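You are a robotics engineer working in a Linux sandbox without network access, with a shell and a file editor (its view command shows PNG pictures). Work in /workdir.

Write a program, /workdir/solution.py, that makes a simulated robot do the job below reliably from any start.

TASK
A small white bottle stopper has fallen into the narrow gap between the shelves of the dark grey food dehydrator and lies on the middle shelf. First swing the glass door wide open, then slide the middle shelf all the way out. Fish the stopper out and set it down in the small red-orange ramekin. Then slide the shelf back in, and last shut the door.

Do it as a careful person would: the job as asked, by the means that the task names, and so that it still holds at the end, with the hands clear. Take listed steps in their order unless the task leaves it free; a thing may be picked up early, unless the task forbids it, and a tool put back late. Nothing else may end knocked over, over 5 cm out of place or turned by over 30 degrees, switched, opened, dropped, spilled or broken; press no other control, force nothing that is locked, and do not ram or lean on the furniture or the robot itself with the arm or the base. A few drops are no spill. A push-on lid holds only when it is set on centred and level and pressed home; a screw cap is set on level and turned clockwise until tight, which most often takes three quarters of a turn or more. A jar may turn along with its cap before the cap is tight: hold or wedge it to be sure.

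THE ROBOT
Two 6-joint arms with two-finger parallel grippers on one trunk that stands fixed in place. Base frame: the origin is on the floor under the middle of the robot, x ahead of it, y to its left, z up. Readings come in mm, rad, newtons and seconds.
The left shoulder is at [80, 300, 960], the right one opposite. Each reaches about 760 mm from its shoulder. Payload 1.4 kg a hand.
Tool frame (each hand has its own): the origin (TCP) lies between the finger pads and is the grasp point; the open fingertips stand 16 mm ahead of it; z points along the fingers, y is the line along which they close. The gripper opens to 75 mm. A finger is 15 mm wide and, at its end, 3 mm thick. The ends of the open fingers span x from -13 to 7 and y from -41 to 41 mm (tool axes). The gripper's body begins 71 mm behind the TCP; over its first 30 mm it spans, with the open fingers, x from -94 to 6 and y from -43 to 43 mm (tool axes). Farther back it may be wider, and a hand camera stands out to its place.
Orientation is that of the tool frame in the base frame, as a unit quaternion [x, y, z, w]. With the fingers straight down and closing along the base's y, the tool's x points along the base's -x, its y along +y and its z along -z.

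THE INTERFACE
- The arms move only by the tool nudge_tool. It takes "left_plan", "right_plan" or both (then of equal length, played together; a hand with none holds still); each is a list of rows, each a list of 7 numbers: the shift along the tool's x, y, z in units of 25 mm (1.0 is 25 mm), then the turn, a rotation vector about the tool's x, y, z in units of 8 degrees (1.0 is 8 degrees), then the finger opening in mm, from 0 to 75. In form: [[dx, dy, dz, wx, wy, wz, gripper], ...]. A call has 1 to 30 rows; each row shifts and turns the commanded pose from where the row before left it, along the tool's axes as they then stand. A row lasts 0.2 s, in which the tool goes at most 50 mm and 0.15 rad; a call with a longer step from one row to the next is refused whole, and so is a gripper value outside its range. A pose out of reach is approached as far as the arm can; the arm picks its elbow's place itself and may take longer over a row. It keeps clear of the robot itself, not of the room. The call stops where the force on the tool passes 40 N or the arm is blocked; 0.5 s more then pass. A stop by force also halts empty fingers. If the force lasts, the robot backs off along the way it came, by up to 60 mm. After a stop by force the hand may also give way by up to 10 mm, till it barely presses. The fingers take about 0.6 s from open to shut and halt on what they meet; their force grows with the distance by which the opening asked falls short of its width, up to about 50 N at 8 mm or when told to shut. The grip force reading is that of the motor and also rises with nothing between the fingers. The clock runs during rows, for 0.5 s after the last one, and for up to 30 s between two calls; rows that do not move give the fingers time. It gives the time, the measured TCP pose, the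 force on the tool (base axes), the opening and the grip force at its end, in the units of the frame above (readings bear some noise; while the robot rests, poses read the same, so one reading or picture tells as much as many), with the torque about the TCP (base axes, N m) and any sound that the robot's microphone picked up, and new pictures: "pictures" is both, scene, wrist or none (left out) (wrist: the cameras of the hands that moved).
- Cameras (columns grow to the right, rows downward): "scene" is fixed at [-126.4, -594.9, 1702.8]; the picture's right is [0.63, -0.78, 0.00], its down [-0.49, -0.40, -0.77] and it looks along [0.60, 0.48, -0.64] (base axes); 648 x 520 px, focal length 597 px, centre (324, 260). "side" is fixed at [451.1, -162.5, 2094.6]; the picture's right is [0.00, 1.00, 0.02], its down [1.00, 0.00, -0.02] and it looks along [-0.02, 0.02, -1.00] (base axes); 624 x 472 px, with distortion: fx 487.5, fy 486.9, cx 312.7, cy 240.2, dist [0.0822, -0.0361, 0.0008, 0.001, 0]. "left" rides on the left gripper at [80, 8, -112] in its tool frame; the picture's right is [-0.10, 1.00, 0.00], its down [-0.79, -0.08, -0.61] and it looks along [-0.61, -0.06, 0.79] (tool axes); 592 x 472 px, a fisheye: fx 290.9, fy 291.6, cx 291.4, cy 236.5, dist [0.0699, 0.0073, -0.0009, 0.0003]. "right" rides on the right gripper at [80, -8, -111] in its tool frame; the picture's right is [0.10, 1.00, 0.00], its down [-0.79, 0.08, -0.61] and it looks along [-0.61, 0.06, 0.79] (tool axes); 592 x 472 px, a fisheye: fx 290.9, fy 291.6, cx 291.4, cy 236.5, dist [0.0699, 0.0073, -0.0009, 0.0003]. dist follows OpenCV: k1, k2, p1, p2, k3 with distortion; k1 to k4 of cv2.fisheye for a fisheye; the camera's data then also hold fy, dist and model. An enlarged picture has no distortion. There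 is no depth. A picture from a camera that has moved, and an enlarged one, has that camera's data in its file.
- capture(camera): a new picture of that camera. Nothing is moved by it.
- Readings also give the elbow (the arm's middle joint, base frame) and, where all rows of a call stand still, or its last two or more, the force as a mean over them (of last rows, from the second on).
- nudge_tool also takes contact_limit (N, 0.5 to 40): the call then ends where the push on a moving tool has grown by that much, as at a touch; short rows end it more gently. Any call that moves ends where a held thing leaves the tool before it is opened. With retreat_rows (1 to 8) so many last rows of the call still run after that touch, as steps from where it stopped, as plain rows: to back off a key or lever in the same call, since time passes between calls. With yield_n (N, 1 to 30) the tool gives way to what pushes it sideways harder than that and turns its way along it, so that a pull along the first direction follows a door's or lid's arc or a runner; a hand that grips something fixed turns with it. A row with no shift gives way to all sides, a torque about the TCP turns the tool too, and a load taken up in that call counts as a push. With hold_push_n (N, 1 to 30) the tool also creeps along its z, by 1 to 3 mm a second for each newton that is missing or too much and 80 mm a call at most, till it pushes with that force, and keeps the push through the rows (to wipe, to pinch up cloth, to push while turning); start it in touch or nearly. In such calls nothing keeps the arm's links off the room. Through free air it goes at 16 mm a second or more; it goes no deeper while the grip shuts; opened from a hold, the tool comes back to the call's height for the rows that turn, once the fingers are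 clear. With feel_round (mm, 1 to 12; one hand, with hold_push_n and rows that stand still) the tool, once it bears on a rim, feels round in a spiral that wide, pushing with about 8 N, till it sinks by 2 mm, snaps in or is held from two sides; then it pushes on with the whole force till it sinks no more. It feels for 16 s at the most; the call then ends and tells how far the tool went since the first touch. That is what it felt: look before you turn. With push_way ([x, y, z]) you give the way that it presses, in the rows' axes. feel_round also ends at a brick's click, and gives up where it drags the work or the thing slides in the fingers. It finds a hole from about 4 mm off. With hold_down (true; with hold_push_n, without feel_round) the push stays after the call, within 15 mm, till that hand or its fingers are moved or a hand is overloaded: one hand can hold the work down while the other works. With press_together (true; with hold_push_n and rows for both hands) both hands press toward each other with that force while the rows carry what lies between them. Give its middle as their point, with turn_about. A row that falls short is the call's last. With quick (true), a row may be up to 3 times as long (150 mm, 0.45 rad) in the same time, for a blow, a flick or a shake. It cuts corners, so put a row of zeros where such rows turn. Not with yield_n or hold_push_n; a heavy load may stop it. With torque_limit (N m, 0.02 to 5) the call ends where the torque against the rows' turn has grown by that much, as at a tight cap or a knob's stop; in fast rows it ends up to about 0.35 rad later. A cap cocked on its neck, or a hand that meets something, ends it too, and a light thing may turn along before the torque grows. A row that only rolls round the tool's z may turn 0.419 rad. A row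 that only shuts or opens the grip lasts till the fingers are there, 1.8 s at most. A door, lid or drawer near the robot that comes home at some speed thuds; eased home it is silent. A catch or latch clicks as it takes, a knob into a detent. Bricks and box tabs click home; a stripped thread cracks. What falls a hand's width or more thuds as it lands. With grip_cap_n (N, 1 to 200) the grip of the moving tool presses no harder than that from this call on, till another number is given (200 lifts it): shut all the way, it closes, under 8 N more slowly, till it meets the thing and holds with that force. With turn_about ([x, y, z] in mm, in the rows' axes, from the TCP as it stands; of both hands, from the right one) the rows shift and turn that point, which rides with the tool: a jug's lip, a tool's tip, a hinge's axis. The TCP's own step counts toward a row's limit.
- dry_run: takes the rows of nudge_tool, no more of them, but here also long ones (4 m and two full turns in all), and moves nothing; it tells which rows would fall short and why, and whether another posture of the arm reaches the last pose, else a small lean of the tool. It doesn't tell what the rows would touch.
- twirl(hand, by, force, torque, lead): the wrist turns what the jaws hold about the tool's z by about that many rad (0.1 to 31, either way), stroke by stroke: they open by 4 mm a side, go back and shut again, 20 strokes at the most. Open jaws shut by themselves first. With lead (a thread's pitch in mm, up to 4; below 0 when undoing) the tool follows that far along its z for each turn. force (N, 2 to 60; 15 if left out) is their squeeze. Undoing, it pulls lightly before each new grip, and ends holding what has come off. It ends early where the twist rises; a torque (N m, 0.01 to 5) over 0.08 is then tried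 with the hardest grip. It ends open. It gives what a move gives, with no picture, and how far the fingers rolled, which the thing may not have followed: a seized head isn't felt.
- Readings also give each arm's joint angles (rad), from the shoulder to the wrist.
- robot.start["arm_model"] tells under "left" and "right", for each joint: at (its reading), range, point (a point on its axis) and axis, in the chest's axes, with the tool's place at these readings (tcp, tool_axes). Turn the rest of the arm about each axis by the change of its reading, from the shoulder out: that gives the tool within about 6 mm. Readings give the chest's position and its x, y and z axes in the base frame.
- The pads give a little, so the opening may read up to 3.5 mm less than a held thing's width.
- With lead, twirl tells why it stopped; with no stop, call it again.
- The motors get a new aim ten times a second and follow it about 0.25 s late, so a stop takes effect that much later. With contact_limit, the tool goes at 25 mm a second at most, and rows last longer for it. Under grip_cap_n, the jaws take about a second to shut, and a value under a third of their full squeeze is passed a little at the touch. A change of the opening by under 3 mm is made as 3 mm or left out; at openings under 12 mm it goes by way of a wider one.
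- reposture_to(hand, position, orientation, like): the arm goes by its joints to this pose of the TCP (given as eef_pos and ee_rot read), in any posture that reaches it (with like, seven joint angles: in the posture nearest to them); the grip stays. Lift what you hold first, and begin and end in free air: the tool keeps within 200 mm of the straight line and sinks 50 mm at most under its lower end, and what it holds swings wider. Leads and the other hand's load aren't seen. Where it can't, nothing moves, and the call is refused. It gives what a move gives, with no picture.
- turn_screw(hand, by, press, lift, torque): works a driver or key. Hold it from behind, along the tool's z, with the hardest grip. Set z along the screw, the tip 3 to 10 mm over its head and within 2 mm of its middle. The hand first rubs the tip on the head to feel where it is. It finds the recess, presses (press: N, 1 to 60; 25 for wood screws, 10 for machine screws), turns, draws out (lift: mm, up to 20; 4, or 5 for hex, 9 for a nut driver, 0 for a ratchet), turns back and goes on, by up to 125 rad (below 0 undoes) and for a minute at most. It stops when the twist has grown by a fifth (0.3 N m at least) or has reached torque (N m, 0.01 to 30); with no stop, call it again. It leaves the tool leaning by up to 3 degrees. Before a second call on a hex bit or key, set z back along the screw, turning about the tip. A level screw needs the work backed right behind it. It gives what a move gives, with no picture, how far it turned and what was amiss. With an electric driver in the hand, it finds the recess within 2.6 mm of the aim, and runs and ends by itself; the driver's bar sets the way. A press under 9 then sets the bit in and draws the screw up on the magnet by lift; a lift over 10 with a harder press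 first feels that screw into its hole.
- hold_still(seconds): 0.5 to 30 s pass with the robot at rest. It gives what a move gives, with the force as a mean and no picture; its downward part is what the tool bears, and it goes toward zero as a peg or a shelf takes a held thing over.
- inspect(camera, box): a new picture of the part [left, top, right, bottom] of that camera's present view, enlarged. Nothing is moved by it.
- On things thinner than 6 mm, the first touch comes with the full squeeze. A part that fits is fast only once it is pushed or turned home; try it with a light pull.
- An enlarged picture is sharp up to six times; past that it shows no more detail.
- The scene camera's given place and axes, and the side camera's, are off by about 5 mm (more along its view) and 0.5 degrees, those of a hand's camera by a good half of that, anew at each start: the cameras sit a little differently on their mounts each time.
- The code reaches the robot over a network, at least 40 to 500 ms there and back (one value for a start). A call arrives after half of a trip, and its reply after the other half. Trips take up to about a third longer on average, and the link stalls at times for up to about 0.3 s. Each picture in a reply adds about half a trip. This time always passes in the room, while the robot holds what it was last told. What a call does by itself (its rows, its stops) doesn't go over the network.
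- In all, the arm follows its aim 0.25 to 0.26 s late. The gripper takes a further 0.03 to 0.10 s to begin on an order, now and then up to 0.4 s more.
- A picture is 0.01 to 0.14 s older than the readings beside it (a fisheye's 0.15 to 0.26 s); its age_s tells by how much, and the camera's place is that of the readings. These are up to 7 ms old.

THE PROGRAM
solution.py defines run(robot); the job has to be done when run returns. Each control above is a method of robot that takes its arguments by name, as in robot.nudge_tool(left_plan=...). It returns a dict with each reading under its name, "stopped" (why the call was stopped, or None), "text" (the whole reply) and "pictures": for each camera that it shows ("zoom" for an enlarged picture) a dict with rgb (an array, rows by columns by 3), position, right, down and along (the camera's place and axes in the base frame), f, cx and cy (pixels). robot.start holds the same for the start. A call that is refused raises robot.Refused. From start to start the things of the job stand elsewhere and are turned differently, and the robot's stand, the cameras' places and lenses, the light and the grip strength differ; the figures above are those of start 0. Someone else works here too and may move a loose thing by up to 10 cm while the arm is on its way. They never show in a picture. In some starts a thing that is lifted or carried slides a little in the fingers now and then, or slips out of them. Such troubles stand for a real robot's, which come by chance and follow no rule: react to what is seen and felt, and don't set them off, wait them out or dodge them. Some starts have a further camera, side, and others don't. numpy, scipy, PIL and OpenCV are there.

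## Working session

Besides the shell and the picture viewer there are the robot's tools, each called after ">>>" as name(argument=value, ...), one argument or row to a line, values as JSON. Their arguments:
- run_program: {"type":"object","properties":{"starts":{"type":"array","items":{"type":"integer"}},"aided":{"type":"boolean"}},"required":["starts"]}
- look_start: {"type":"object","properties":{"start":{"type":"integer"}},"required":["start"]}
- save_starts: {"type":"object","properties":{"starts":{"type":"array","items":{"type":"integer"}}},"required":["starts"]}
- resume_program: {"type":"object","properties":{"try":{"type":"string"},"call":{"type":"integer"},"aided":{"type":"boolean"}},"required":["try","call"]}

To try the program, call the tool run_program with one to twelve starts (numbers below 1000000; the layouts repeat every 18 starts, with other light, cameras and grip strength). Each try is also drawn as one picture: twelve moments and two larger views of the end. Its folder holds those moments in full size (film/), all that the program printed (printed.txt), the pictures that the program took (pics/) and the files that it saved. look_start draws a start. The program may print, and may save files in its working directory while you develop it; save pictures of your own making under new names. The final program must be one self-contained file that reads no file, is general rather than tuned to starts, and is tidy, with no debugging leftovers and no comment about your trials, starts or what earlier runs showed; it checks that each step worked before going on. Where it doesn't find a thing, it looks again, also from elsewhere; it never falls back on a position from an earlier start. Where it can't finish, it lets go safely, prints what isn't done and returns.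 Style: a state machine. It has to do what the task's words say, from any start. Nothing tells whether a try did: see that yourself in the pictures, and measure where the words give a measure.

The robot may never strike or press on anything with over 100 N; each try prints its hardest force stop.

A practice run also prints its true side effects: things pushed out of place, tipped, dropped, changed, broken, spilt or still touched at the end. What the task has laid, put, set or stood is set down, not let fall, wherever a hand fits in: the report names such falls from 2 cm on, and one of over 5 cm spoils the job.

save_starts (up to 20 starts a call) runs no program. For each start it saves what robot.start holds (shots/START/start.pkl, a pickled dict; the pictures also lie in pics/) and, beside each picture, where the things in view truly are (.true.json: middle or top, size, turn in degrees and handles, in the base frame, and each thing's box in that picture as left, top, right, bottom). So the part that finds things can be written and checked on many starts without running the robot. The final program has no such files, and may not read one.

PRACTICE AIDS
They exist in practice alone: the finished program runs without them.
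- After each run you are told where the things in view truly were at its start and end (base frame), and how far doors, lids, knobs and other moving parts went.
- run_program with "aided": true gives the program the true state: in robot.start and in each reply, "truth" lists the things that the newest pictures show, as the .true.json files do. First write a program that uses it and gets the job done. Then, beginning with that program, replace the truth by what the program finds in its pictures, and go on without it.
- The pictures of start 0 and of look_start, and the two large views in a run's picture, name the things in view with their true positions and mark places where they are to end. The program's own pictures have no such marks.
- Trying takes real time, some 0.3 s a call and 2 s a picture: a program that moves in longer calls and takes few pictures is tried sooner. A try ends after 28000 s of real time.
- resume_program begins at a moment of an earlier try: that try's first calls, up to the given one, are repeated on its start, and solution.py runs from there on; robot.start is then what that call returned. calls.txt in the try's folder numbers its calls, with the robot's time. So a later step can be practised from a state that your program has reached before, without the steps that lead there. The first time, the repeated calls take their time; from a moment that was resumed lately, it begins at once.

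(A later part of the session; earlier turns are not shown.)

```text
truly, at the end (base frame, mm): dehydrator door middle [586.0, -24.0, 1034.0], turned to -0.0 degrees (shut 0.0, open 110.0); middle drying tray middle [711.0, -20.0, 1024.0], slid to 0.0 (shut 0.0, open 180.0); bottle stopper middle [724.0, -329.0, 933.0], turned 44.0 degrees; ramekin middle [718.0, -327.0, 935.0], turned -137.0 degrees; apple ring middle [506.0, -254.0, 928.0], turned -90.0 degrees; apple ring middle [506.0, -326.0, 928.0], turned -90.0 degrees; blue fruit board middle [542.0, -290.0, 919.0], turned -90.0 degrees; apple ring middle [578.0, -254.0, 928.0], turned -90.0 degrees; apple ring middle [578.0, -326.0, 928.0], turned -90.0 degrees; dehydrator power key middle [589.0, 30.0, 1171.0], slid to -0.0 (shut 0.0, open 3.0); top drying tray middle [711.0, -20.0, 1084.0], slid to 0.0 (shut 0.0, open 180.0); bottom drying tray middle [711.0, -20.0, 964.0], slid to 0.0 (shut 0.0, open 180.0); bowl cabinet drawer middle [608.0, -221.0, 769.0], slid to 0.0 (shut 0.0, open 400.0); smoothie glass middle [480.0, 630.0, 979.0], turned 90.0 degrees; food dehydrator middle [742.0, -20.0, 1056.0], turned -90.0 degrees; popcorn bowl middle [642.0, 310.0, 960.0], turned -90.0 degrees
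truly, parts that move: dehydrator door turns from 0 (shut) to 110 (open) degrees: 0 at the start, 0 to 110 on the way, -0 at the end; middle drying tray slides from 0 (shut) to 180 (open) mm: 0 at the start, 0 to 180 on the way, 0 at the end; linen chest top drawer slides from 0 (shut) to 400 (open) mm: 0 at the start, 0 to 0 on the way, 0 at the end; bowl cabinet drawer slides from 0 (shut) to 400 (open) mm: 0 at the start, 0 to 0 on the way, 0 at the end; linen chest second drawer slides from 0 (shut) to 400 (open) mm: -0 at the start, -0 to -0 on the way, -0 at the end; dehydrator power key slides from 0 (shut) to 3 (open) mm: -0 at the start, -0 to -0 on the way, -0 at the end; top drying tray slides from 0 (shut) to 180 (open) mm: 0 at the start, 0 to 0 on the way, 0 at the end; bottom drying tray slides from 0 (shut) to 180 (open) mm: 0 at the start, 0 to 0 on the way, 0 at the end
The job is done.

start 850006: the program ran to its end; ended at 182 s after 122 calls; force stops 0; side effects: none; picture: runs/025_start850006/film.png
truly, at the start (base frame, mm): dehydrator door middle [586.0, -24.0, 1034.0], turned to 0.0 degrees (shut 0.0, open 110.0); middle drying tray middle [711.0, -20.0, 1024.0], slid to 0.0 (shut 0.0, open 180.0); bottle stopper middle [647.0, -20.0, 1038.0], turned 90.0 degrees; ramekin middle [791.0, -356.0, 935.0], turned 76.0 degrees; apple ring middle [506.0, -326.0, 928.0], turned -90.0 degrees; apple ring middle [506.0, -254.0, 928.0], turned -90.0 degrees; blue fruit board middle [542.0, -290.0, 919.0], turned -90.0 degrees; apple ring middle [578.0, -326.0, 928.0], turned -90.0 degrees; apple ring middle [578.0, -254.0, 928.0], turned -90.0 degrees; linen chest top drawer middle [607.0, 296.0, 768.0], slid to 0.0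 (shut 0.0, open 400.0); bowl cabinet drawer middle [608.0, -221.0, 769.0], slid to 0.0 (shut 0.0, open 400.0); popcorn bowl middle [642.0, 310.0, 960.0], turned -90.0 degrees; smoothie glass middle [480.0, 630.0, 979.0], turned 90.0 degrees; linen chest second drawer middle [607.0, 296.0, 603.0], slid to -0.0 (shut 0.0, open 400.0); strawberry middle [-19.0, -594.0, 934.0], turned 46.0 degrees
truly, at the end (base frame, mm): dehydrator door middle [586.0, -24.0, 1034.0], turned to -0.0 degrees (shut 0.0, open 110.0); middle drying tray middle [711.0, -20.0, 1024.0], slid to 0.0 (shut 0.0, open 180.0); bottle stopper middle [791.0, -353.0, 933.0], turned 59.0 degrees; ramekin middle [791.0, -356.0, 935.0], turned 76.0 degrees; apple ring middle [506.0, -254.0, 928.0], turned -90.0 degrees; apple ring middle [506.0, -326.0, 928.0], turned -90.0 degrees; blue fruit board middle [542.0, -290.0, 919.0], turned -90.0 degrees; apple ring middle [578.0, -254.0, 928.0], turned -90.0 degrees; apple ring middle [578.0, -326.0, 928.0], turned -90.0 degrees; dehydrator power key middle [589.0, 30.0, 1171.0], slid to -0.0 (shut 0.0, open 3.0); top drying tray middle [711.0, -20.0, 1084.0], slid to 0.0 (shut 0.0, open 180.0); smoothie glass middle [480.0, 630.0, 979.0], turned 90.0 degrees; bottom drying tray middle [711.0, -20.0, 964.0], slid to 0.0 (shut 0.0, open 180.0); bowl cabinet drawer middle [608.0, -221.0, 769.0], slid to 0.0 (shut 0.0, open 400.0); food dehydrator middle [742.0, -20.0, 1056.0], turned -90.0 degrees; popcorn bowl middle [642.0, 310.0, 960.0], turned -90.0 degrees
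truly, parts that move: dehydrator door turns from 0 (shut) to 110 (open) degrees: 0 at the start, 0 to 110 on the way, -0 at the end; middle drying tray slides from 0 (shut) to 180 (open) mm: 0 at the start, 0 to 180 on the way, 0 at the end; linen chest top drawer slides from 0 (shut) to 400 (open) mm: 0 at the start, 0 to 0 on the way, 0 at the end; bowl cabinet drawer slides from 0 (shut) to 400 (open) mm: 0 at the start, 0 to 0 on the way, 0 at the end; linen chest second drawer slides from 0 (shut) to 400 (open) mm: -0 at the start, -0 to -0 on the way, -0 at the end; dehydrator power key slides from 0 (shut) to 3 (open) mm: -0 at the start, -0 to -0 on the way, -0 at the end; top drying tray slides from 0 (shut) to 180 (open) mm: 0 at the start, 0 to 0 on the way, 0 at the end; bottom drying tray slides from 0 (shut) to 180 (open) mm: 0 at the start, 0 to 0 on the way, 0 at the end
The job is done.

start 960007: the program ran to its end; ended at 206 s after 132 calls; force stops 0; side effects: none; picture: runs/025_start960007/film.png
truly, at the start (base frame, mm): dehydrator door middle [636.0, -24.0, 1034.0], turned to 0.0 degrees (shut 0.0, open 110.0); middle drying tray middle [761.0, -20.0, 1024.0], slid to 0.0 (shut 0.0, open 180.0); bottle stopper middle [697.0, -20.0, 1038.0], turned 90.0 degrees; ramekin middle [815.0, -399.0, 935.0], turned 162.0 degrees; apple ring middle [556.0, -326.0, 928.0], turned -90.0 degrees; apple ring middle [556.0, -254.0, 928.0], turned -90.0 degrees; blue fruit board middle [592.0, -290.0, 919.0], turned -90.0 degrees; apple ring middle [628.0, -326.0, 928.0], turned -90.0 degrees; apple ring middle [628.0, -254.0, 928.0], turned -90.0 degrees; linen chest top drawer middle [657.0, 296.0, 768.0], slid to 0.0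 (shut 0.0, open 400.0); bowl cabinet drawer middle [658.0, -221.0, 769.0], slid to 0.0 (shut 0.0, open 400.0); popcorn bowl middle [692.0, 310.0, 960.0], turned -90.0 degrees; smoothie glass middle [530.0, 630.0, 979.0], turned 90.0 degrees; linen chest second drawer middle [657.0, 296.0, 603.0], slid to -0.0 (shut 0.0, open 400.0); kernel measuring cup middle [792.0, 170.0, 942.0], turned -90.0 degrees; frother start key middle [730.0, 590.0, 938.0], slid to -0.0 (shut 0.0, open 3.0)
truly, at the end (base frame, mm): dehydrator door middle [636.0, -24.0, 1034.0], turned to -0.0 degrees (shut 0.0, open 110.0); middle drying tray middle [761.0, -20.0, 1024.0], slid to 0.0 (shut 0.0, open 180.0); bottle stopper middle [808.0, -399.0, 933.0], turned 68.0 degrees; ramekin middle [816.0, -398.0, 935.0], turned 158.0 degrees; apple ring middle [556.0, -254.0, 928.0], turned -90.0 degrees; apple ring middle [556.0, -326.0, 928.0], turned -90.0 degrees; blue fruit board middle [592.0, -290.0, 919.0], turned -90.0 degrees; apple ring middle [628.0, -254.0, 928.0], turned -90.0 degrees; apple ring middle [628.0, -326.0, 928.0], turned -90.0 degrees; dehydrator power key middle [639.0, 30.0, 1171.0], slid to -0.0 (shut 0.0, open 3.0); top drying tray middle [761.0, -20.0, 1084.0], slid to 0.0 (shut 0.0, open 180.0); bottom drying tray middle [761.0, -20.0, 964.0], slid to 0.0 (shut 0.0, open 180.0); bowl cabinet drawer middle [658.0, -221.0, 769.0], slid to 0.0 (shut 0.0, open 400.0); food dehydrator middle [792.0, -20.0, 1056.0], turned -90.0 degrees; smoothie glass middle [530.0, 630.0, 979.0], turned 90.0 degrees
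truly, parts that move: dehydrator door turns from 0 (shut) to 110 (open) degrees: 0 at the start, 0 to 110 on the way, -0 at the end; middle drying tray slides from 0 (shut) to 180 (open) mm: 0 at the start, 0 to 180 on the way, 0 at the end; linen chest top drawer slides from 0 (shut) to 400 (open) mm: 0 at the start, 0 to 0 on the way, 0 at the end; bowl cabinet drawer slides from 0 (shut) to 400 (open) mm: 0 at the start, 0 to 0 on the way, 0 at the end; linen chest second drawer slides from 0 (shut) to 400 (open) mm: -0 at the start, -0 to -0 on the way, -0 at the end; frother start key slides from 0 (shut) to 3 (open) mm: -0 at the start, -0 to -0 on the way, -0 at the end; dehydrator power key slides from 0 (shut) to 3 (open) mm: -0 at the start, -0 to -0 on the way, -0 at the end; top drying tray slides from 0 (shut) to 180 (open) mm: 0 at the start, 0 to 0 on the way, 0 at the end
The job is done.

start 70016: the program ran to its end; ended at 240 s after 129 calls; force stops 0; side effects: none; picture: runs/025_start70016/film.png
truly, at the start (base frame, mm): dehydrator door middle [586.0, -24.0, 1034.0], turned to 0.0 degrees (shut 0.0, open 110.0); middle drying tray middle [711.0, -20.0, 1024.0], slid to 0.0 (shut 0.0, open 180.0); bottle stopper middle [647.0, -20.0, 1038.0], turned 90.0 degrees; ramekin middle [725.0, -314.0, 935.0], turned -41.0 degrees; apple ring middle [506.0, -326.0, 928.0], turned -90.0 degrees; apple ring middle [506.0, -254.0, 928.0], turned -90.0 degrees; blue fruit board middle [542.0, -290.0, 919.0], turned -90.0 degrees; apple ring middle [578.0, -326.0, 928.0], turned -90.0 degrees; apple ring middle [578.0, -254.0, 928.0], turned -90.0 degrees; linen chest top drawer middle [607.0, 296.0, 768.0], slid to 0.0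 (shut 0.0, open 400.0); bowl cabinet drawer middle [608.0, -221.0, 769.0], slid to 0.0 (shut 0.0, open 400.0); popcorn bowl middle [642.0, 310.0, 960.0], turned -90.0 degrees; smoothie glass middle [480.0, 630.0, 979.0], turned 90.0 degrees; linen chest second drawer middle [607.0, 296.0, 603.0], slid to -0.0 (shut 0.0, open 400.0)
truly, at the end (base frame, mm): dehydrator door middle [586.0, -24.0, 1034.0], turned to -0.0 degrees (shut 0.0, open 110.0); middle drying tray middle [711.0, -20.0, 1024.0], slid to 0.0 (shut 0.0, open 180.0); bottle stopper middle [725.0, -318.0, 933.0], turned 44.0 degrees; ramekin middle [725.0, -315.0, 935.0], turned -43.0 degrees; apple ring middle [506.0, -254.0, 928.0], turned -90.0 degrees; apple ring middle [506.0, -326.0, 928.0], turned -90.0 degrees; blue fruit board middle [542.0, -290.0, 919.0], turned -90.0 degrees; apple ring middle [578.0, -254.0, 928.0], turned -90.0 degrees; apple ring middle [578.0, -326.0, 928.0], turned -90.0 degrees; dehydrator power key middle [589.0, 30.0, 1171.0], slid to -0.0 (shut 0.0, open 3.0); top drying tray middle [711.0, -20.0, 1084.0], slid to 0.0 (shut 0.0, open 180.0); smoothie glass middle [480.0, 630.0, 979.0], turned 90.0 degrees; bottom drying tray middle [711.0, -20.0, 964.0], slid to 0.0 (shut 0.0, open 180.0); bowl cabinet drawer middle [608.0, -221.0, 769.0], slid to 0.0 (shut 0.0, open 400.0); food dehydrator middle [742.0, -20.0, 1056.0], turned -90.0 degrees; popcorn bowl middle [642.0, 310.0, 960.0], turned -90.0 degrees
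truly, parts that move: dehydrator door turns from 0 (shut) to 110 (open) degrees: 0 at the start, 0 to 110 on the way, -0 at the end; middle drying tray slides from 0 (shut) to 180 (open) mm: 0 at the start, 0 to 180 on the way, 0 at the end; linen chest top drawer slides from 0 (shut) to 400 (open) mm: 0 at the start, 0 to 0 on the way, 0 at the end; bowl cabinet drawer slides from 0 (shut) to 400 (open) mm: 0 at the start, 0 to 0 on the way, 0 at the end; linen chest second drawer slides from 0 (shut) to 400 (open) mm: -0 at the start, -0 to -0 on the way, -0 at the end; dehydrator power key slides from 0 (shut) to 3 (open) mm: -0 at the start, -0 to -0 on the way, -0 at the end; top drying tray slides from 0 (shut) to 180 (open) mm: 0 at the start, 0 to 0 on the way, 0 at the end; bottom drying tray slides from 0 (shut) to 180 (open) mm: 0 at the start, 0 to 0 on the way, 0 at the end
The job is done.

start 180017: the program ran to its end; ended at 278 s after 149 calls; force stops 0; side effects: none; picture: runs/025_start180017/film.png
truly, at the start (base frame, mm): dehydrator door middle [536.0, -174.0, 1034.0], turned to 0.0 degrees (shut 0.0, open 110.0); middle drying tray middle [661.0, -170.0, 1024.0], slid to 0.0 (shut 0.0, open 180.0); bottle stopper middle [597.0, -170.0, 1038.0], turned 90.0 degrees; ramekin middle [743.0, -518.0, 935.0], turned -117.0 degrees; apple ring middle [456.0, -404.0, 928.0], turned -90.0 degrees; smoothie glass middle [430.0, 480.0, 979.0], turned 90.0 degrees; apple ring middle [456.0, -476.0, 928.0], turned -90.0 degrees; blue fruit board middle [492.0, -440.0, 919.0], turned -90.0 degrees; apple ring middle [528.0, -404.0, 928.0], turned -90.0 degrees; apple ring middle [528.0, -476.0, 928.0], turned -90.0 degrees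; bowl cabinet drawer middle [558.0, -371.0, 769.0], slid to 0.0 (shut 0.0, open 400.0); linen chest top drawer middle [557.0, 146.0, 768.0], slid to 0.0 (shut 0.0, open 400.0); popcorn bowl middle [592.0, 160.0, 960.0], turned -90.0 degrees; milk frother base middle [692.0, 440.0, 939.0], turned -90.0 degrees; frother jug middle [692.0, 419.0, 1014.0], turned 90.0 degrees; bottom drying tray middle [661.0, -170.0, 964.0], slid to 0.0 (shut 0.0, open 180.0)
truly, at the end (base frame, mm): dehydrator door middle [486.0, -133.0, 1034.0], turned to 19.4 degrees (shut 0.0, open 110.0); middle drying tray middle [660.0, -152.0, 1024.0], slid to 0.0 (shut 0.0, open 180.0); bottle stopper middle [745.0, -521.0, 933.0], turned 57.0 degrees; ramekin middle [743.0, -518.0, 935.0], turned -117.0 degrees; apple ring middle [456.0, -404.0, 928.0], turned -90.0 degrees; apple ring middle [456.0, -476.0, 928.0], turned -90.0 degrees; blue fruit board middle [492.0, -440.0, 919.0], turned -90.0 degrees; apple ring middle [528.0, -404.0, 928.0], turned -90.0 degrees; apple ring middle [528.0, -476.0, 928.0], turned -90.0 degrees; smoothie glass middle [430.0, 480.0, 979.0], turned 90.0 degrees; dehydrator power key middle [544.0, -93.0, 1171.0], slid to -0.0 (shut 0.0, open 3.0); top drying tray middle [660.0, -152.0, 1084.0], slid to 0.0 (shut 0.0, open 180.0); bowl cabinet drawer middle [558.0, -371.0, 769.0], slid to 0.0 (shut 0.0, open 400.0); bottom drying tray middle [660.0, -152.0, 964.0], slid to 0.0 (shut 0.0, open 180.0); food dehydrator middle [692.0, -155.0, 1056.0], turned -95.0 degrees; frother jug middle [692.0, 419.0, 1014.0], turned 90.0 degrees
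truly, parts that move: dehydrator door turns from 0 (shut) to 110 (open) degrees: 0 at the start, 0 to 108.4 on the way, 19.4 at the end; middle drying tray slides from 0 (shut) to 180 (open) mm: 0 at the start, 0 to 180 on the way, 0 at the end; bowl cabinet drawer slides from 0 (shut) to 400 (open) mm: 0 at the start, 0 to 0 on the way, 0 at the end; linen chest top drawer slides from 0 (shut) to 400 (open) mm: 0 at the start, 0 to 0 on the way, 0 at the end; bottom drying tray slides from 0 (shut) to 180 (open) mm: 0 at the start, 0 to 0 on the way, 0 at the end; dehydrator power key slides from 0 (shut) to 3 (open) mm: -0 at the start, -0 to -0 on the way, -0 at the end; top drying tray slides from 0 (shut) to 180 (open) mm: 0 at the start, 0 to 0 on the way, 0 at the end; frother start key slides from 0 (shut) to 3 (open) mm: -0 at the start, -0 to -0 on the way, -0 at the end
The job is done.

start 290014: the program ran to its end; ended at 216 s after 121 calls; force stops 0; side effects: none; picture: runs/025_start290014/film.png
truly, at the start (base frame, mm): dehydrator door middle [686.0, -24.0, 1034.0], turned to 0.0 degrees (shut 0.0, open 110.0); middle drying tray middle [811.0, -20.0, 1024.0], slid to 0.0 (shut 0.0, open 180.0); bottle stopper middle [747.0, -20.0, 1038.0], turned 90.0 degrees; ramekin middle [816.0, -400.0, 935.0], turned 179.0 degrees; apple ring middle [606.0, -326.0, 928.0], turned -90.0 degrees; apple ring middle [606.0, -254.0, 928.0], turned -90.0 degrees; blue fruit board middle [642.0, -290.0, 919.0], turned -90.0 degrees; apple ring middle [678.0, -326.0, 928.0], turned -90.0 degrees; apple ring middle [678.0, -254.0, 928.0], turned -90.0 degrees; linen chest top drawer middle [707.0, 296.0, 768.0], slid to 0.0 (shut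 0.0, open 400.0); bowl cabinet drawer middle [708.0, -221.0, 769.0], slid to 0.0 (shut 0.0, open 400.0); popcorn bowl middle [742.0, 310.0, 960.0], turned -90.0 degrees; smoothie glass middle [580.0, 630.0, 979.0], turned 90.0 degrees; linen chest second drawer middle [707.0, 296.0, 603.0], slid to -0.0 (shut 0.0, open 400.0); strawberry middle [81.0, -594.0, 934.0], turned 46.0 degrees; berry bowl middle [70.0, -600.0, 932.0], turned -180.0 degrees
truly, at the end (base frame, mm): dehydrator door middle [686.0, -24.0, 1034.0], turned to -0.0 degrees (shut 0.0, open 110.0); middle drying tray middle [810.0, -20.0, 1024.0], slid to 0.8 (shut 0.0, open 180.0); bottle stopper middle [810.0, -402.0, 933.0], turned -18.0 degrees; ramekin middle [816.0, -400.0, 935.0], turned 179.0 degrees; apple ring middle [606.0, -254.0, 928.0], turned -90.0 degrees; apple ring middle [606.0, -326.0, 928.0], turned -90.0 degrees; blue fruit board middle [642.0, -290.0, 919.0], turned -90.0 degrees; apple ring middle [678.0, -254.0, 928.0], turned -90.0 degrees; apple ring middle [678.0, -326.0, 928.0], turned -90.0 degrees; dehydrator power key middle [689.0, 30.0, 1171.0], slid to -0.0 (shut 0.0, open 3.0); top drying tray middle [811.0, -20.0, 1084.0], slid to 0.0 (shut 0.0, open 180.0); bottom drying tray middle [811.0, -20.0, 964.0], slid to 0.0 (shut 0.0, open 180.0); bowl cabinet drawer middle [708.0, -221.0, 769.0], slid to 0.0 (shut 0.0, open 400.0); food dehydrator middle [842.0, -20.0, 1056.0], turned -90.0 degrees; smoothie glass middle [580.0, 630.0, 979.0], turned 90.0 degrees
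truly, parts that move: dehydrator door turns from 0 (shut) to 110 (open) degrees: 0 at the start, 0 to 110 on the way, -0 at the end; middle drying tray slides from 0 (shut) to 180 (open) mm: 0 at the start, 0 to 180 on the way, 0.8 at the end; linen chest top drawer slides from 0 (shut) to 400 (open) mm: 0 at the start, 0 to 0 on the way, 0 at the end; bowl cabinet drawer slides from 0 (shut) to 400 (open) mm: 0 at the start, 0 to 0 on the way, 0 at the end; linen chest second drawer slides from 0 (shut) to 400 (open) mm: -0 at the start, -0 to -0 on the way, -0 at the end; dehydrator power key slides from 0 (shut) to 3 (open) mm: -0 at the start, -0 to -0 on the way, -0 at the end; top drying tray slides from 0 (shut) to 180 (open) mm: 0 at the start, 0 to 0 on the way, 0 at the end; bottom drying tray slides from 0 (shut) to 180 (open) mm: 0 at the start, 0 to 0 on the way, 0 at the end
The job is done.

start 31018: the program ran to its end; ended at 185 s after 129 calls; force stops 0; side effects: none; picture: runs/025_start31018/film.png
truly, at the start (base frame, mm): dehydrator door middle [636.0, -74.0, 1034.0], turned to 0.0 degrees (shut 0.0, open 110.0); middle drying tray middle [761.0, -70.0, 1024.0], slid to 0.0 (shut 0.0, open 180.0); bottle stopper middle [697.0, -70.0, 1038.0], turned 90.0 degrees; ramekin middle [795.0, -441.0, 935.0], turned 116.0 degrees; apple ring middle [556.0, -304.0, 928.0], turned -90.0 degrees; apple ring middle [556.0, -376.0, 928.0], turned -90.0 degrees; blue fruit board middle [592.0, -340.0, 919.0], turned -90.0 degrees; apple ring middle [628.0, -304.0, 928.0], turned -90.0 degrees; apple ring middle [628.0, -376.0, 928.0], turned -90.0 degrees; bowl cabinet drawer middle [658.0, -271.0, 769.0], slid to 0.0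 (shut 0.0, open 400.0); linen chest top drawer middle [657.0, 246.0, 768.0], slid to 0.0 (shut 0.0, open 400.0); popcorn bowl middle [692.0, 260.0, 960.0], turned -90.0 degrees; smoothie glass middle [530.0, 580.0, 979.0], turned 90.0 degrees; linen chest second drawer middle [657.0, 246.0, 603.0], slid to -0.0 (shut 0.0, open 400.0); frother start key middle [730.0, 540.0, 938.0], slid to -0.0 (shut 0.0, open 3.0); popper power key middle [816.0, 260.0, 974.0], slid to -0.0 (shut 0.0, open 3.0)
truly, at the end (base frame, mm): dehydrator door middle [636.0, -74.0, 1034.0], turned to -0.0 degrees (shut 0.0, open 110.0); middle drying tray middle [761.0, -70.0, 1024.0], slid to 0.0 (shut 0.0, open 180.0); bottle stopper middle [793.0, -439.0, 933.0], turned 70.0 degrees; ramekin middle [795.0, -441.0, 935.0], turned 117.0 degrees; apple ring middle [556.0, -304.0, 928.0], turned -90.0 degrees; apple ring middle [556.0, -376.0, 928.0], turned -90.0 degrees; blue fruit board middle [592.0, -340.0, 919.0], turned -90.0 degrees; apple ring middle [628.0, -304.0, 928.0], turned -90.0 degrees; apple ring middle [628.0, -376.0, 928.0], turned -90.0 degrees; dehydrator power key middle [639.0, -20.0, 1171.0], slid to -0.0 (shut 0.0, open 3.0); top drying tray middle [761.0, -70.0, 1084.0], slid to 0.0 (shut 0.0, open 180.0); bottom drying tray middle [761.0, -70.0, 964.0], slid to 0.0 (shut 0.0, open 180.0); bowl cabinet drawer middle [658.0, -271.0, 769.0], slid to 0.0 (shut 0.0, open 400.0); smoothie glass middle [530.0, 580.0, 979.0], turned 90.0 degrees; food dehydrator middle [792.0, -70.0, 1056.0], turned -90.0 degrees
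truly, parts that move: dehydrator door turns from 0 (shut) to 110 (open) degrees: 0 at the start, 0 to 110 on the way, -0 at the end; middle drying tray slides from 0 (shut) to 180 (open) mm: 0 at the start, 0 to 180 on the way, 0 at the end; bowl cabinet drawer slides from 0 (shut) to 400 (open) mm: 0 at the start, 0 to 0 on the way, 0 at the end; linen chest top drawer slides from 0 (shut) to 400 (open) mm: 0 at the start, 0 to 0 on the way, 0 at the end; linen chest second drawer slides from 0 (shut) to 400 (open) mm: -0 at the start, -0 to -0 on the way, -0 at the end; frother start key slides from 0 (shut) to 3 (open) mm: -0 at the start, -0 to -0 on the way, -0 at the end; popper power key slides from 0 (shut) to 3 (open) mm: -0 at the start, -0 to -0 on the way, -0 at the end; dehydrator power key slides from 0 (shut) to 3 (open) mm: -0 at the start, -0 to -0 on the way, -0 at the end
The job is done.

start 5012: the program ran to its end; ended at 196 s after 124 calls; force stops 0; side effects: none; picture: runs/025_start5012/film.png
truly, at the start (base frame, mm): dehydrator door middle [586.0, -24.0, 1034.0], turned to 0.0 degrees (shut 0.0, open 110.0); middle drying tray middle [711.0, -20.0, 1024.0], slid to 0.0 (shut 0.0, open 180.0); bottle stopper middle [647.0, -20.0, 1038.0], turned 90.0 degrees; ramekin middle [785.0, -376.0, 935.0], turned -54.0 degrees; apple ring middle [506.0, -326.0, 928.0], turned -90.0 degrees; apple ring middle [506.0, -254.0, 928.0], turned -90.0 degrees; blue fruit board middle [542.0, -290.0, 919.0], turned -90.0 degrees; apple ring middle [578.0, -326.0, 928.0], turned -90.0 degrees; apple ring middle [578.0, -254.0, 928.0], turned -90.0 degrees; linen chest top drawer middle [607.0, 296.0, 768.0], slid to 0.0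 (shut 0.0, open 400.0); bowl cabinet drawer middle [608.0, -221.0, 769.0], slid to 0.0 (shut 0.0, open 400.0); popcorn bowl middle [642.0, 310.0, 960.0], turned -90.0 degrees; smoothie glass middle [480.0, 630.0, 979.0], turned 90.0 degrees; linen chest second drawer middle [607.0, 296.0, 603.0], slid to -0.0 (shut 0.0, open 400.0)
truly, at the end (base frame, mm): dehydrator door middle [586.0, -24.0, 1034.0], turned to -0.0 degrees (shut 0.0, open 110.0); middle drying tray middle [711.0, -20.0, 1024.0], slid to 0.0 (shut 0.0, open 180.0); bottle stopper middle [792.0, -377.0, 933.0], turned 61.0 degrees; ramekin middle [785.0, -376.0, 935.0], turned -54.0 degrees; apple ring middle [506.0, -254.0, 928.0], turned -90.0 degrees; apple ring middle [506.0, -326.0, 928.0], turned -90.0 degrees; blue fruit board middle [542.0, -290.0, 919.0], turned -90.0 degrees; apple ring middle [578.0, -254.0, 928.0], turned -90.0 degrees; apple ring middle [578.0, -326.0, 928.0], turned -90.0 degrees; dehydrator power key middle [589.0, 30.0, 1171.0], slid to -0.0 (shut 0.0, open 3.0); top drying tray middle [711.0, -20.0, 1084.0], slid to 0.0 (shut 0.0, open 180.0); bottom drying tray middle [711.0, -20.0, 964.0], slid to 0.0 (shut 0.0, open 180.0); smoothie glass middle [480.0, 630.0, 979.0], turned 90.0 degrees; bowl cabinet drawer middle [608.0, -221.0, 769.0], slid to 0.0 (shut 0.0, open 400.0); food dehydrator middle [742.0, -20.0, 1056.0], turned -90.0 degrees; popcorn bowl middle [642.0, 310.0, 960.0], turned -90.0 degrees
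truly, parts that move: dehydrator door turns from 0 (shut) to 110 (open) degrees: 0 at the start, 0 to 110 on the way, -0 at the end; middle drying tray slides from 0 (shut) to 180 (open) mm: 0 at the start, 0 to 180 on the way, 0 at the end; linen chest top drawer slides from 0 (shut) to 400 (open) mm: 0 at the start, 0 to 0 on the way, 0 at the end; bowl cabinet drawer slides from 0 (shut) to 400 (open) mm: 0 at the start, 0 to 0 on the way, 0 at the end; linen chest second drawer slides from 0 (shut) to 400 (open) mm: -0 at the start, -0 to -0 on the way, -0 at the end; dehydrator power key slides from 0 (shut) to 3 (open) mm: -0 at the start, -0 to -0 on the way, -0 at the end; top drying tray slides from 0 (shut) to 180 (open) mm: 0 at the start, 0 to 0 on the way, 0 at the end; bottom drying tray slides from 0 (shut) to 180 (open) mm: 0 at the start, 0 to 0 on the way, 0 at the end
The job is done.

start 977: the program ran to its end; ended at 189 s after 126 calls; force stops 0; side effects: none; picture: runs/025_start977/film.png
truly, at the start (base frame, mm): dehydrator door middle [636.0, -24.0, 1034.0], turned to 0.0 degrees (shut 0.0, open 110.0); middle drying tray middle [761.0, -20.0, 1024.0], slid to 0.0 (shut 0.0, open 180.0); bottle stopper middle [697.0, -20.0, 1038.0], turned 90.0 degrees; ramekin middle [823.0, -312.0, 935.0], turned 63.0 degrees; apple ring middle [556.0, -326.0, 928.0], turned -90.0 degrees; apple ring middle [556.0, -254.0, 928.0], turned -90.0 degrees; blue fruit board middle [592.0, -290.0, 919.0], turned -90.0 degrees; apple ring middle [628.0, -326.0, 928.0], turned -90.0 degrees; apple ring middle [628.0, -254.0, 928.0], turned -90.0 degrees; linen chest top drawer middle [657.0, 296.0, 768.0], slid to 0.0 (shut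 0.0, open 400.0); bowl cabinet drawer middle [658.0, -221.0, 769.0], slid to 0.0 (shut 0.0, open 400.0); popcorn bowl middle [692.0, 310.0, 960.0], turned -90.0 degrees; smoothie glass middle [530.0, 630.0, 979.0], turned 90.0 degrees; linen chest second drawer middle [657.0, 296.0, 603.0], slid to -0.0 (shut 0.0, open 400.0); kernel measuring cup middle [792.0, 170.0, 942.0], turned -90.0 degrees; popper power key middle [816.0, 310.0, 974.0], slid to -0.0 (shut 0.0, open 3.0)
truly, at the end (base frame, mm): dehydrator door middle [636.0, -24.0, 1034.0], turned to -0.0 degrees (shut 0.0, open 110.0); middle drying tray middle [761.0, -20.0, 1024.0], slid to 0.0 (shut 0.0, open 180.0); bottle stopper middle [834.0, -318.0, 933.0], turned 135.0 degrees; ramekin middle [823.0, -312.0, 935.0], turned 63.0 degrees; apple ring middle [556.0, -254.0, 928.0], turned -90.0 degrees; apple ring middle [556.0, -326.0, 928.0], turned -90.0 degrees; blue fruit board middle [592.0, -290.0, 919.0], turned -90.0 degrees; apple ring middle [628.0, -254.0, 928.0], turned -90.0 degrees; apple ring middle [628.0, -326.0, 928.0], turned -90.0 degrees; dehydrator power key middle [639.0, 30.0, 1171.0], slid to -0.0 (shut 0.0, open 3.0); top drying tray middle [761.0, -20.0, 1084.0], slid to 0.0 (shut 0.0, open 180.0); bottom drying tray middle [761.0, -20.0, 964.0], slid to 0.0 (shut 0.0, open 180.0); bowl cabinet drawer middle [658.0, -221.0, 769.0], slid to 0.0 (shut 0.0, open 400.0); food dehydrator middle [792.0, -20.0, 1056.0], turned -90.0 degrees; smoothie glass middle [530.0, 630.0, 979.0], turned 90.0 degrees
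truly, parts that move: dehydrator door turns from 0 (shut) to 110 (open) degrees: 0 at the start, 0 to 110 on the way, -0 at the end; middle drying tray slides from 0 (shut) to 180 (open) mm: 0 at the start, 0 to 180 on the way, 0 at the end; linen chest top drawer slides from 0 (shut) to 400 (open) mm: 0 at the start, 0 to 0 on the way, 0 at the end; bowl cabinet drawer slides from 0 (shut) to 400 (open) mm: 0 at the start, 0 to 0 on the way, 0 at the end; linen chest second drawer slides from 0 (shut) to 400 (open) mm: -0 at the start, -0 to -0 on the way, -0 at the end; popper power key slides from 0 (shut) to 3 (open) mm: -0 at the start, -0 to -0 on the way, -0 at the end; dehydrator power key slides from 0 (shut) to 3 (open) mm: -0 at the start, -0 to -0 on the way, -0 at the end; stand mixer beater turns from 0 (shut) to 180 (open) degrees: 0 at the start, 0 to 0 on the way, 0 at the end
The job is done.
```

```bash
cd /workdir; ls runs/025_start180017/ runs/025_start180017/film; cat runs/025_start180017/printed.txt; wc -l runs/025_start180017/calls.txt; tail -75 runs/025_start180017/calls.txt | cut -c1-220
```

```text
runs/025_start180017/:
calls.txt
film
film.png
pics
printed.txt
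solution.py

runs/025_start180017/film:
00_0s.png
01_15s.png
02_34s.png
03_56s.png
04_77s.png
05_97s.png
06_124s.png
07_148s.png
08_176s.png
09_209s.png
10_248s.png
11_278s.png
The job is done.
149 runs/025_start180017/calls.txt
75 130.3 s dry_run
76 132.4 s nudge_tool
77 134.2 s hold_still
78 134.6 s capture
79 136.3 s dry_run
80 138.9 s nudge_tool
81 140.6 s hold_still
82 141.1 s capture
83 143.5 s nudge_tool
84 144.6 s nudge_tool
85 146.0 s nudge_tool
86 148.3 s nudge_tool
87 148.7 s dry_run
88 152.1 s nudge_tool
89 153.9 s hold_still
90 154.3 s capture
91 158.4 s nudge_tool
92 160.8 s nudge_tool
93 162.5 s hold_still
94 163.0 s capture
95 167.4 s nudge_tool
96 169.2 s hold_still
97 169.7 s capture
98 171.7 s nudge_tool
99 173.5 s hold_still
100 174.1 s capture
101 176.4 s nudge_tool
102 177.6 s nudge_tool
103 179.0 s nudge_tool
104 183.6 s nudge_tool
105 185.0 s nudge_tool
106 186.4 s nudge_tool
107 187.8 s nudge_tool
108 189.2 s nudge_tool
109 190.6 s nudge_tool
110 192.1 s nudge_tool
111 194.0 s nudge_tool
112 198.6 s nudge_tool
113 200.3 s hold_still
114 200.7 s capture
115 203.7 s nudge_tool
116 207.4 s nudge_tool
117 209.2 s hold_still
118 209.6 s capture
119 214.4 s nudge_tool
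120 221.3 s nudge_tool
121 222.8 s nudge_tool
122 226.3 s nudge_tool
123 228.0 s hold_still
124 228.6 s capture
125 235.0 s nudge_tool
126 237.1 s nudge_tool
127 238.9 s hold_still
128 239.4 s capture
129 243.9 s nudge_tool
130 247.7 s nudge_tool
131 249.0 s nudge_tool
132 250.4 s nudge_tool
133 251.8 s nudge_tool
134 253.2 s nudge_tool
135 254.5 s nudge_tool
136 256.1 s nudge_tool
137 257.7 s nudge_tool
138 259.3 s nudge_tool
139 261.0 s nudge_tool
140 262.6 s nudge_tool
141 264.4 s nudge_tool
142 266.3 s nudge_tool
143 268.0 s nudge_tool
144 269.6 s nudge_tool
145 271.2 s nudge_tool
146 272.7 s nudge_tool
147 275.5 s nudge_tool
148 277.3 s hold_still
149 277.9 s capture
```

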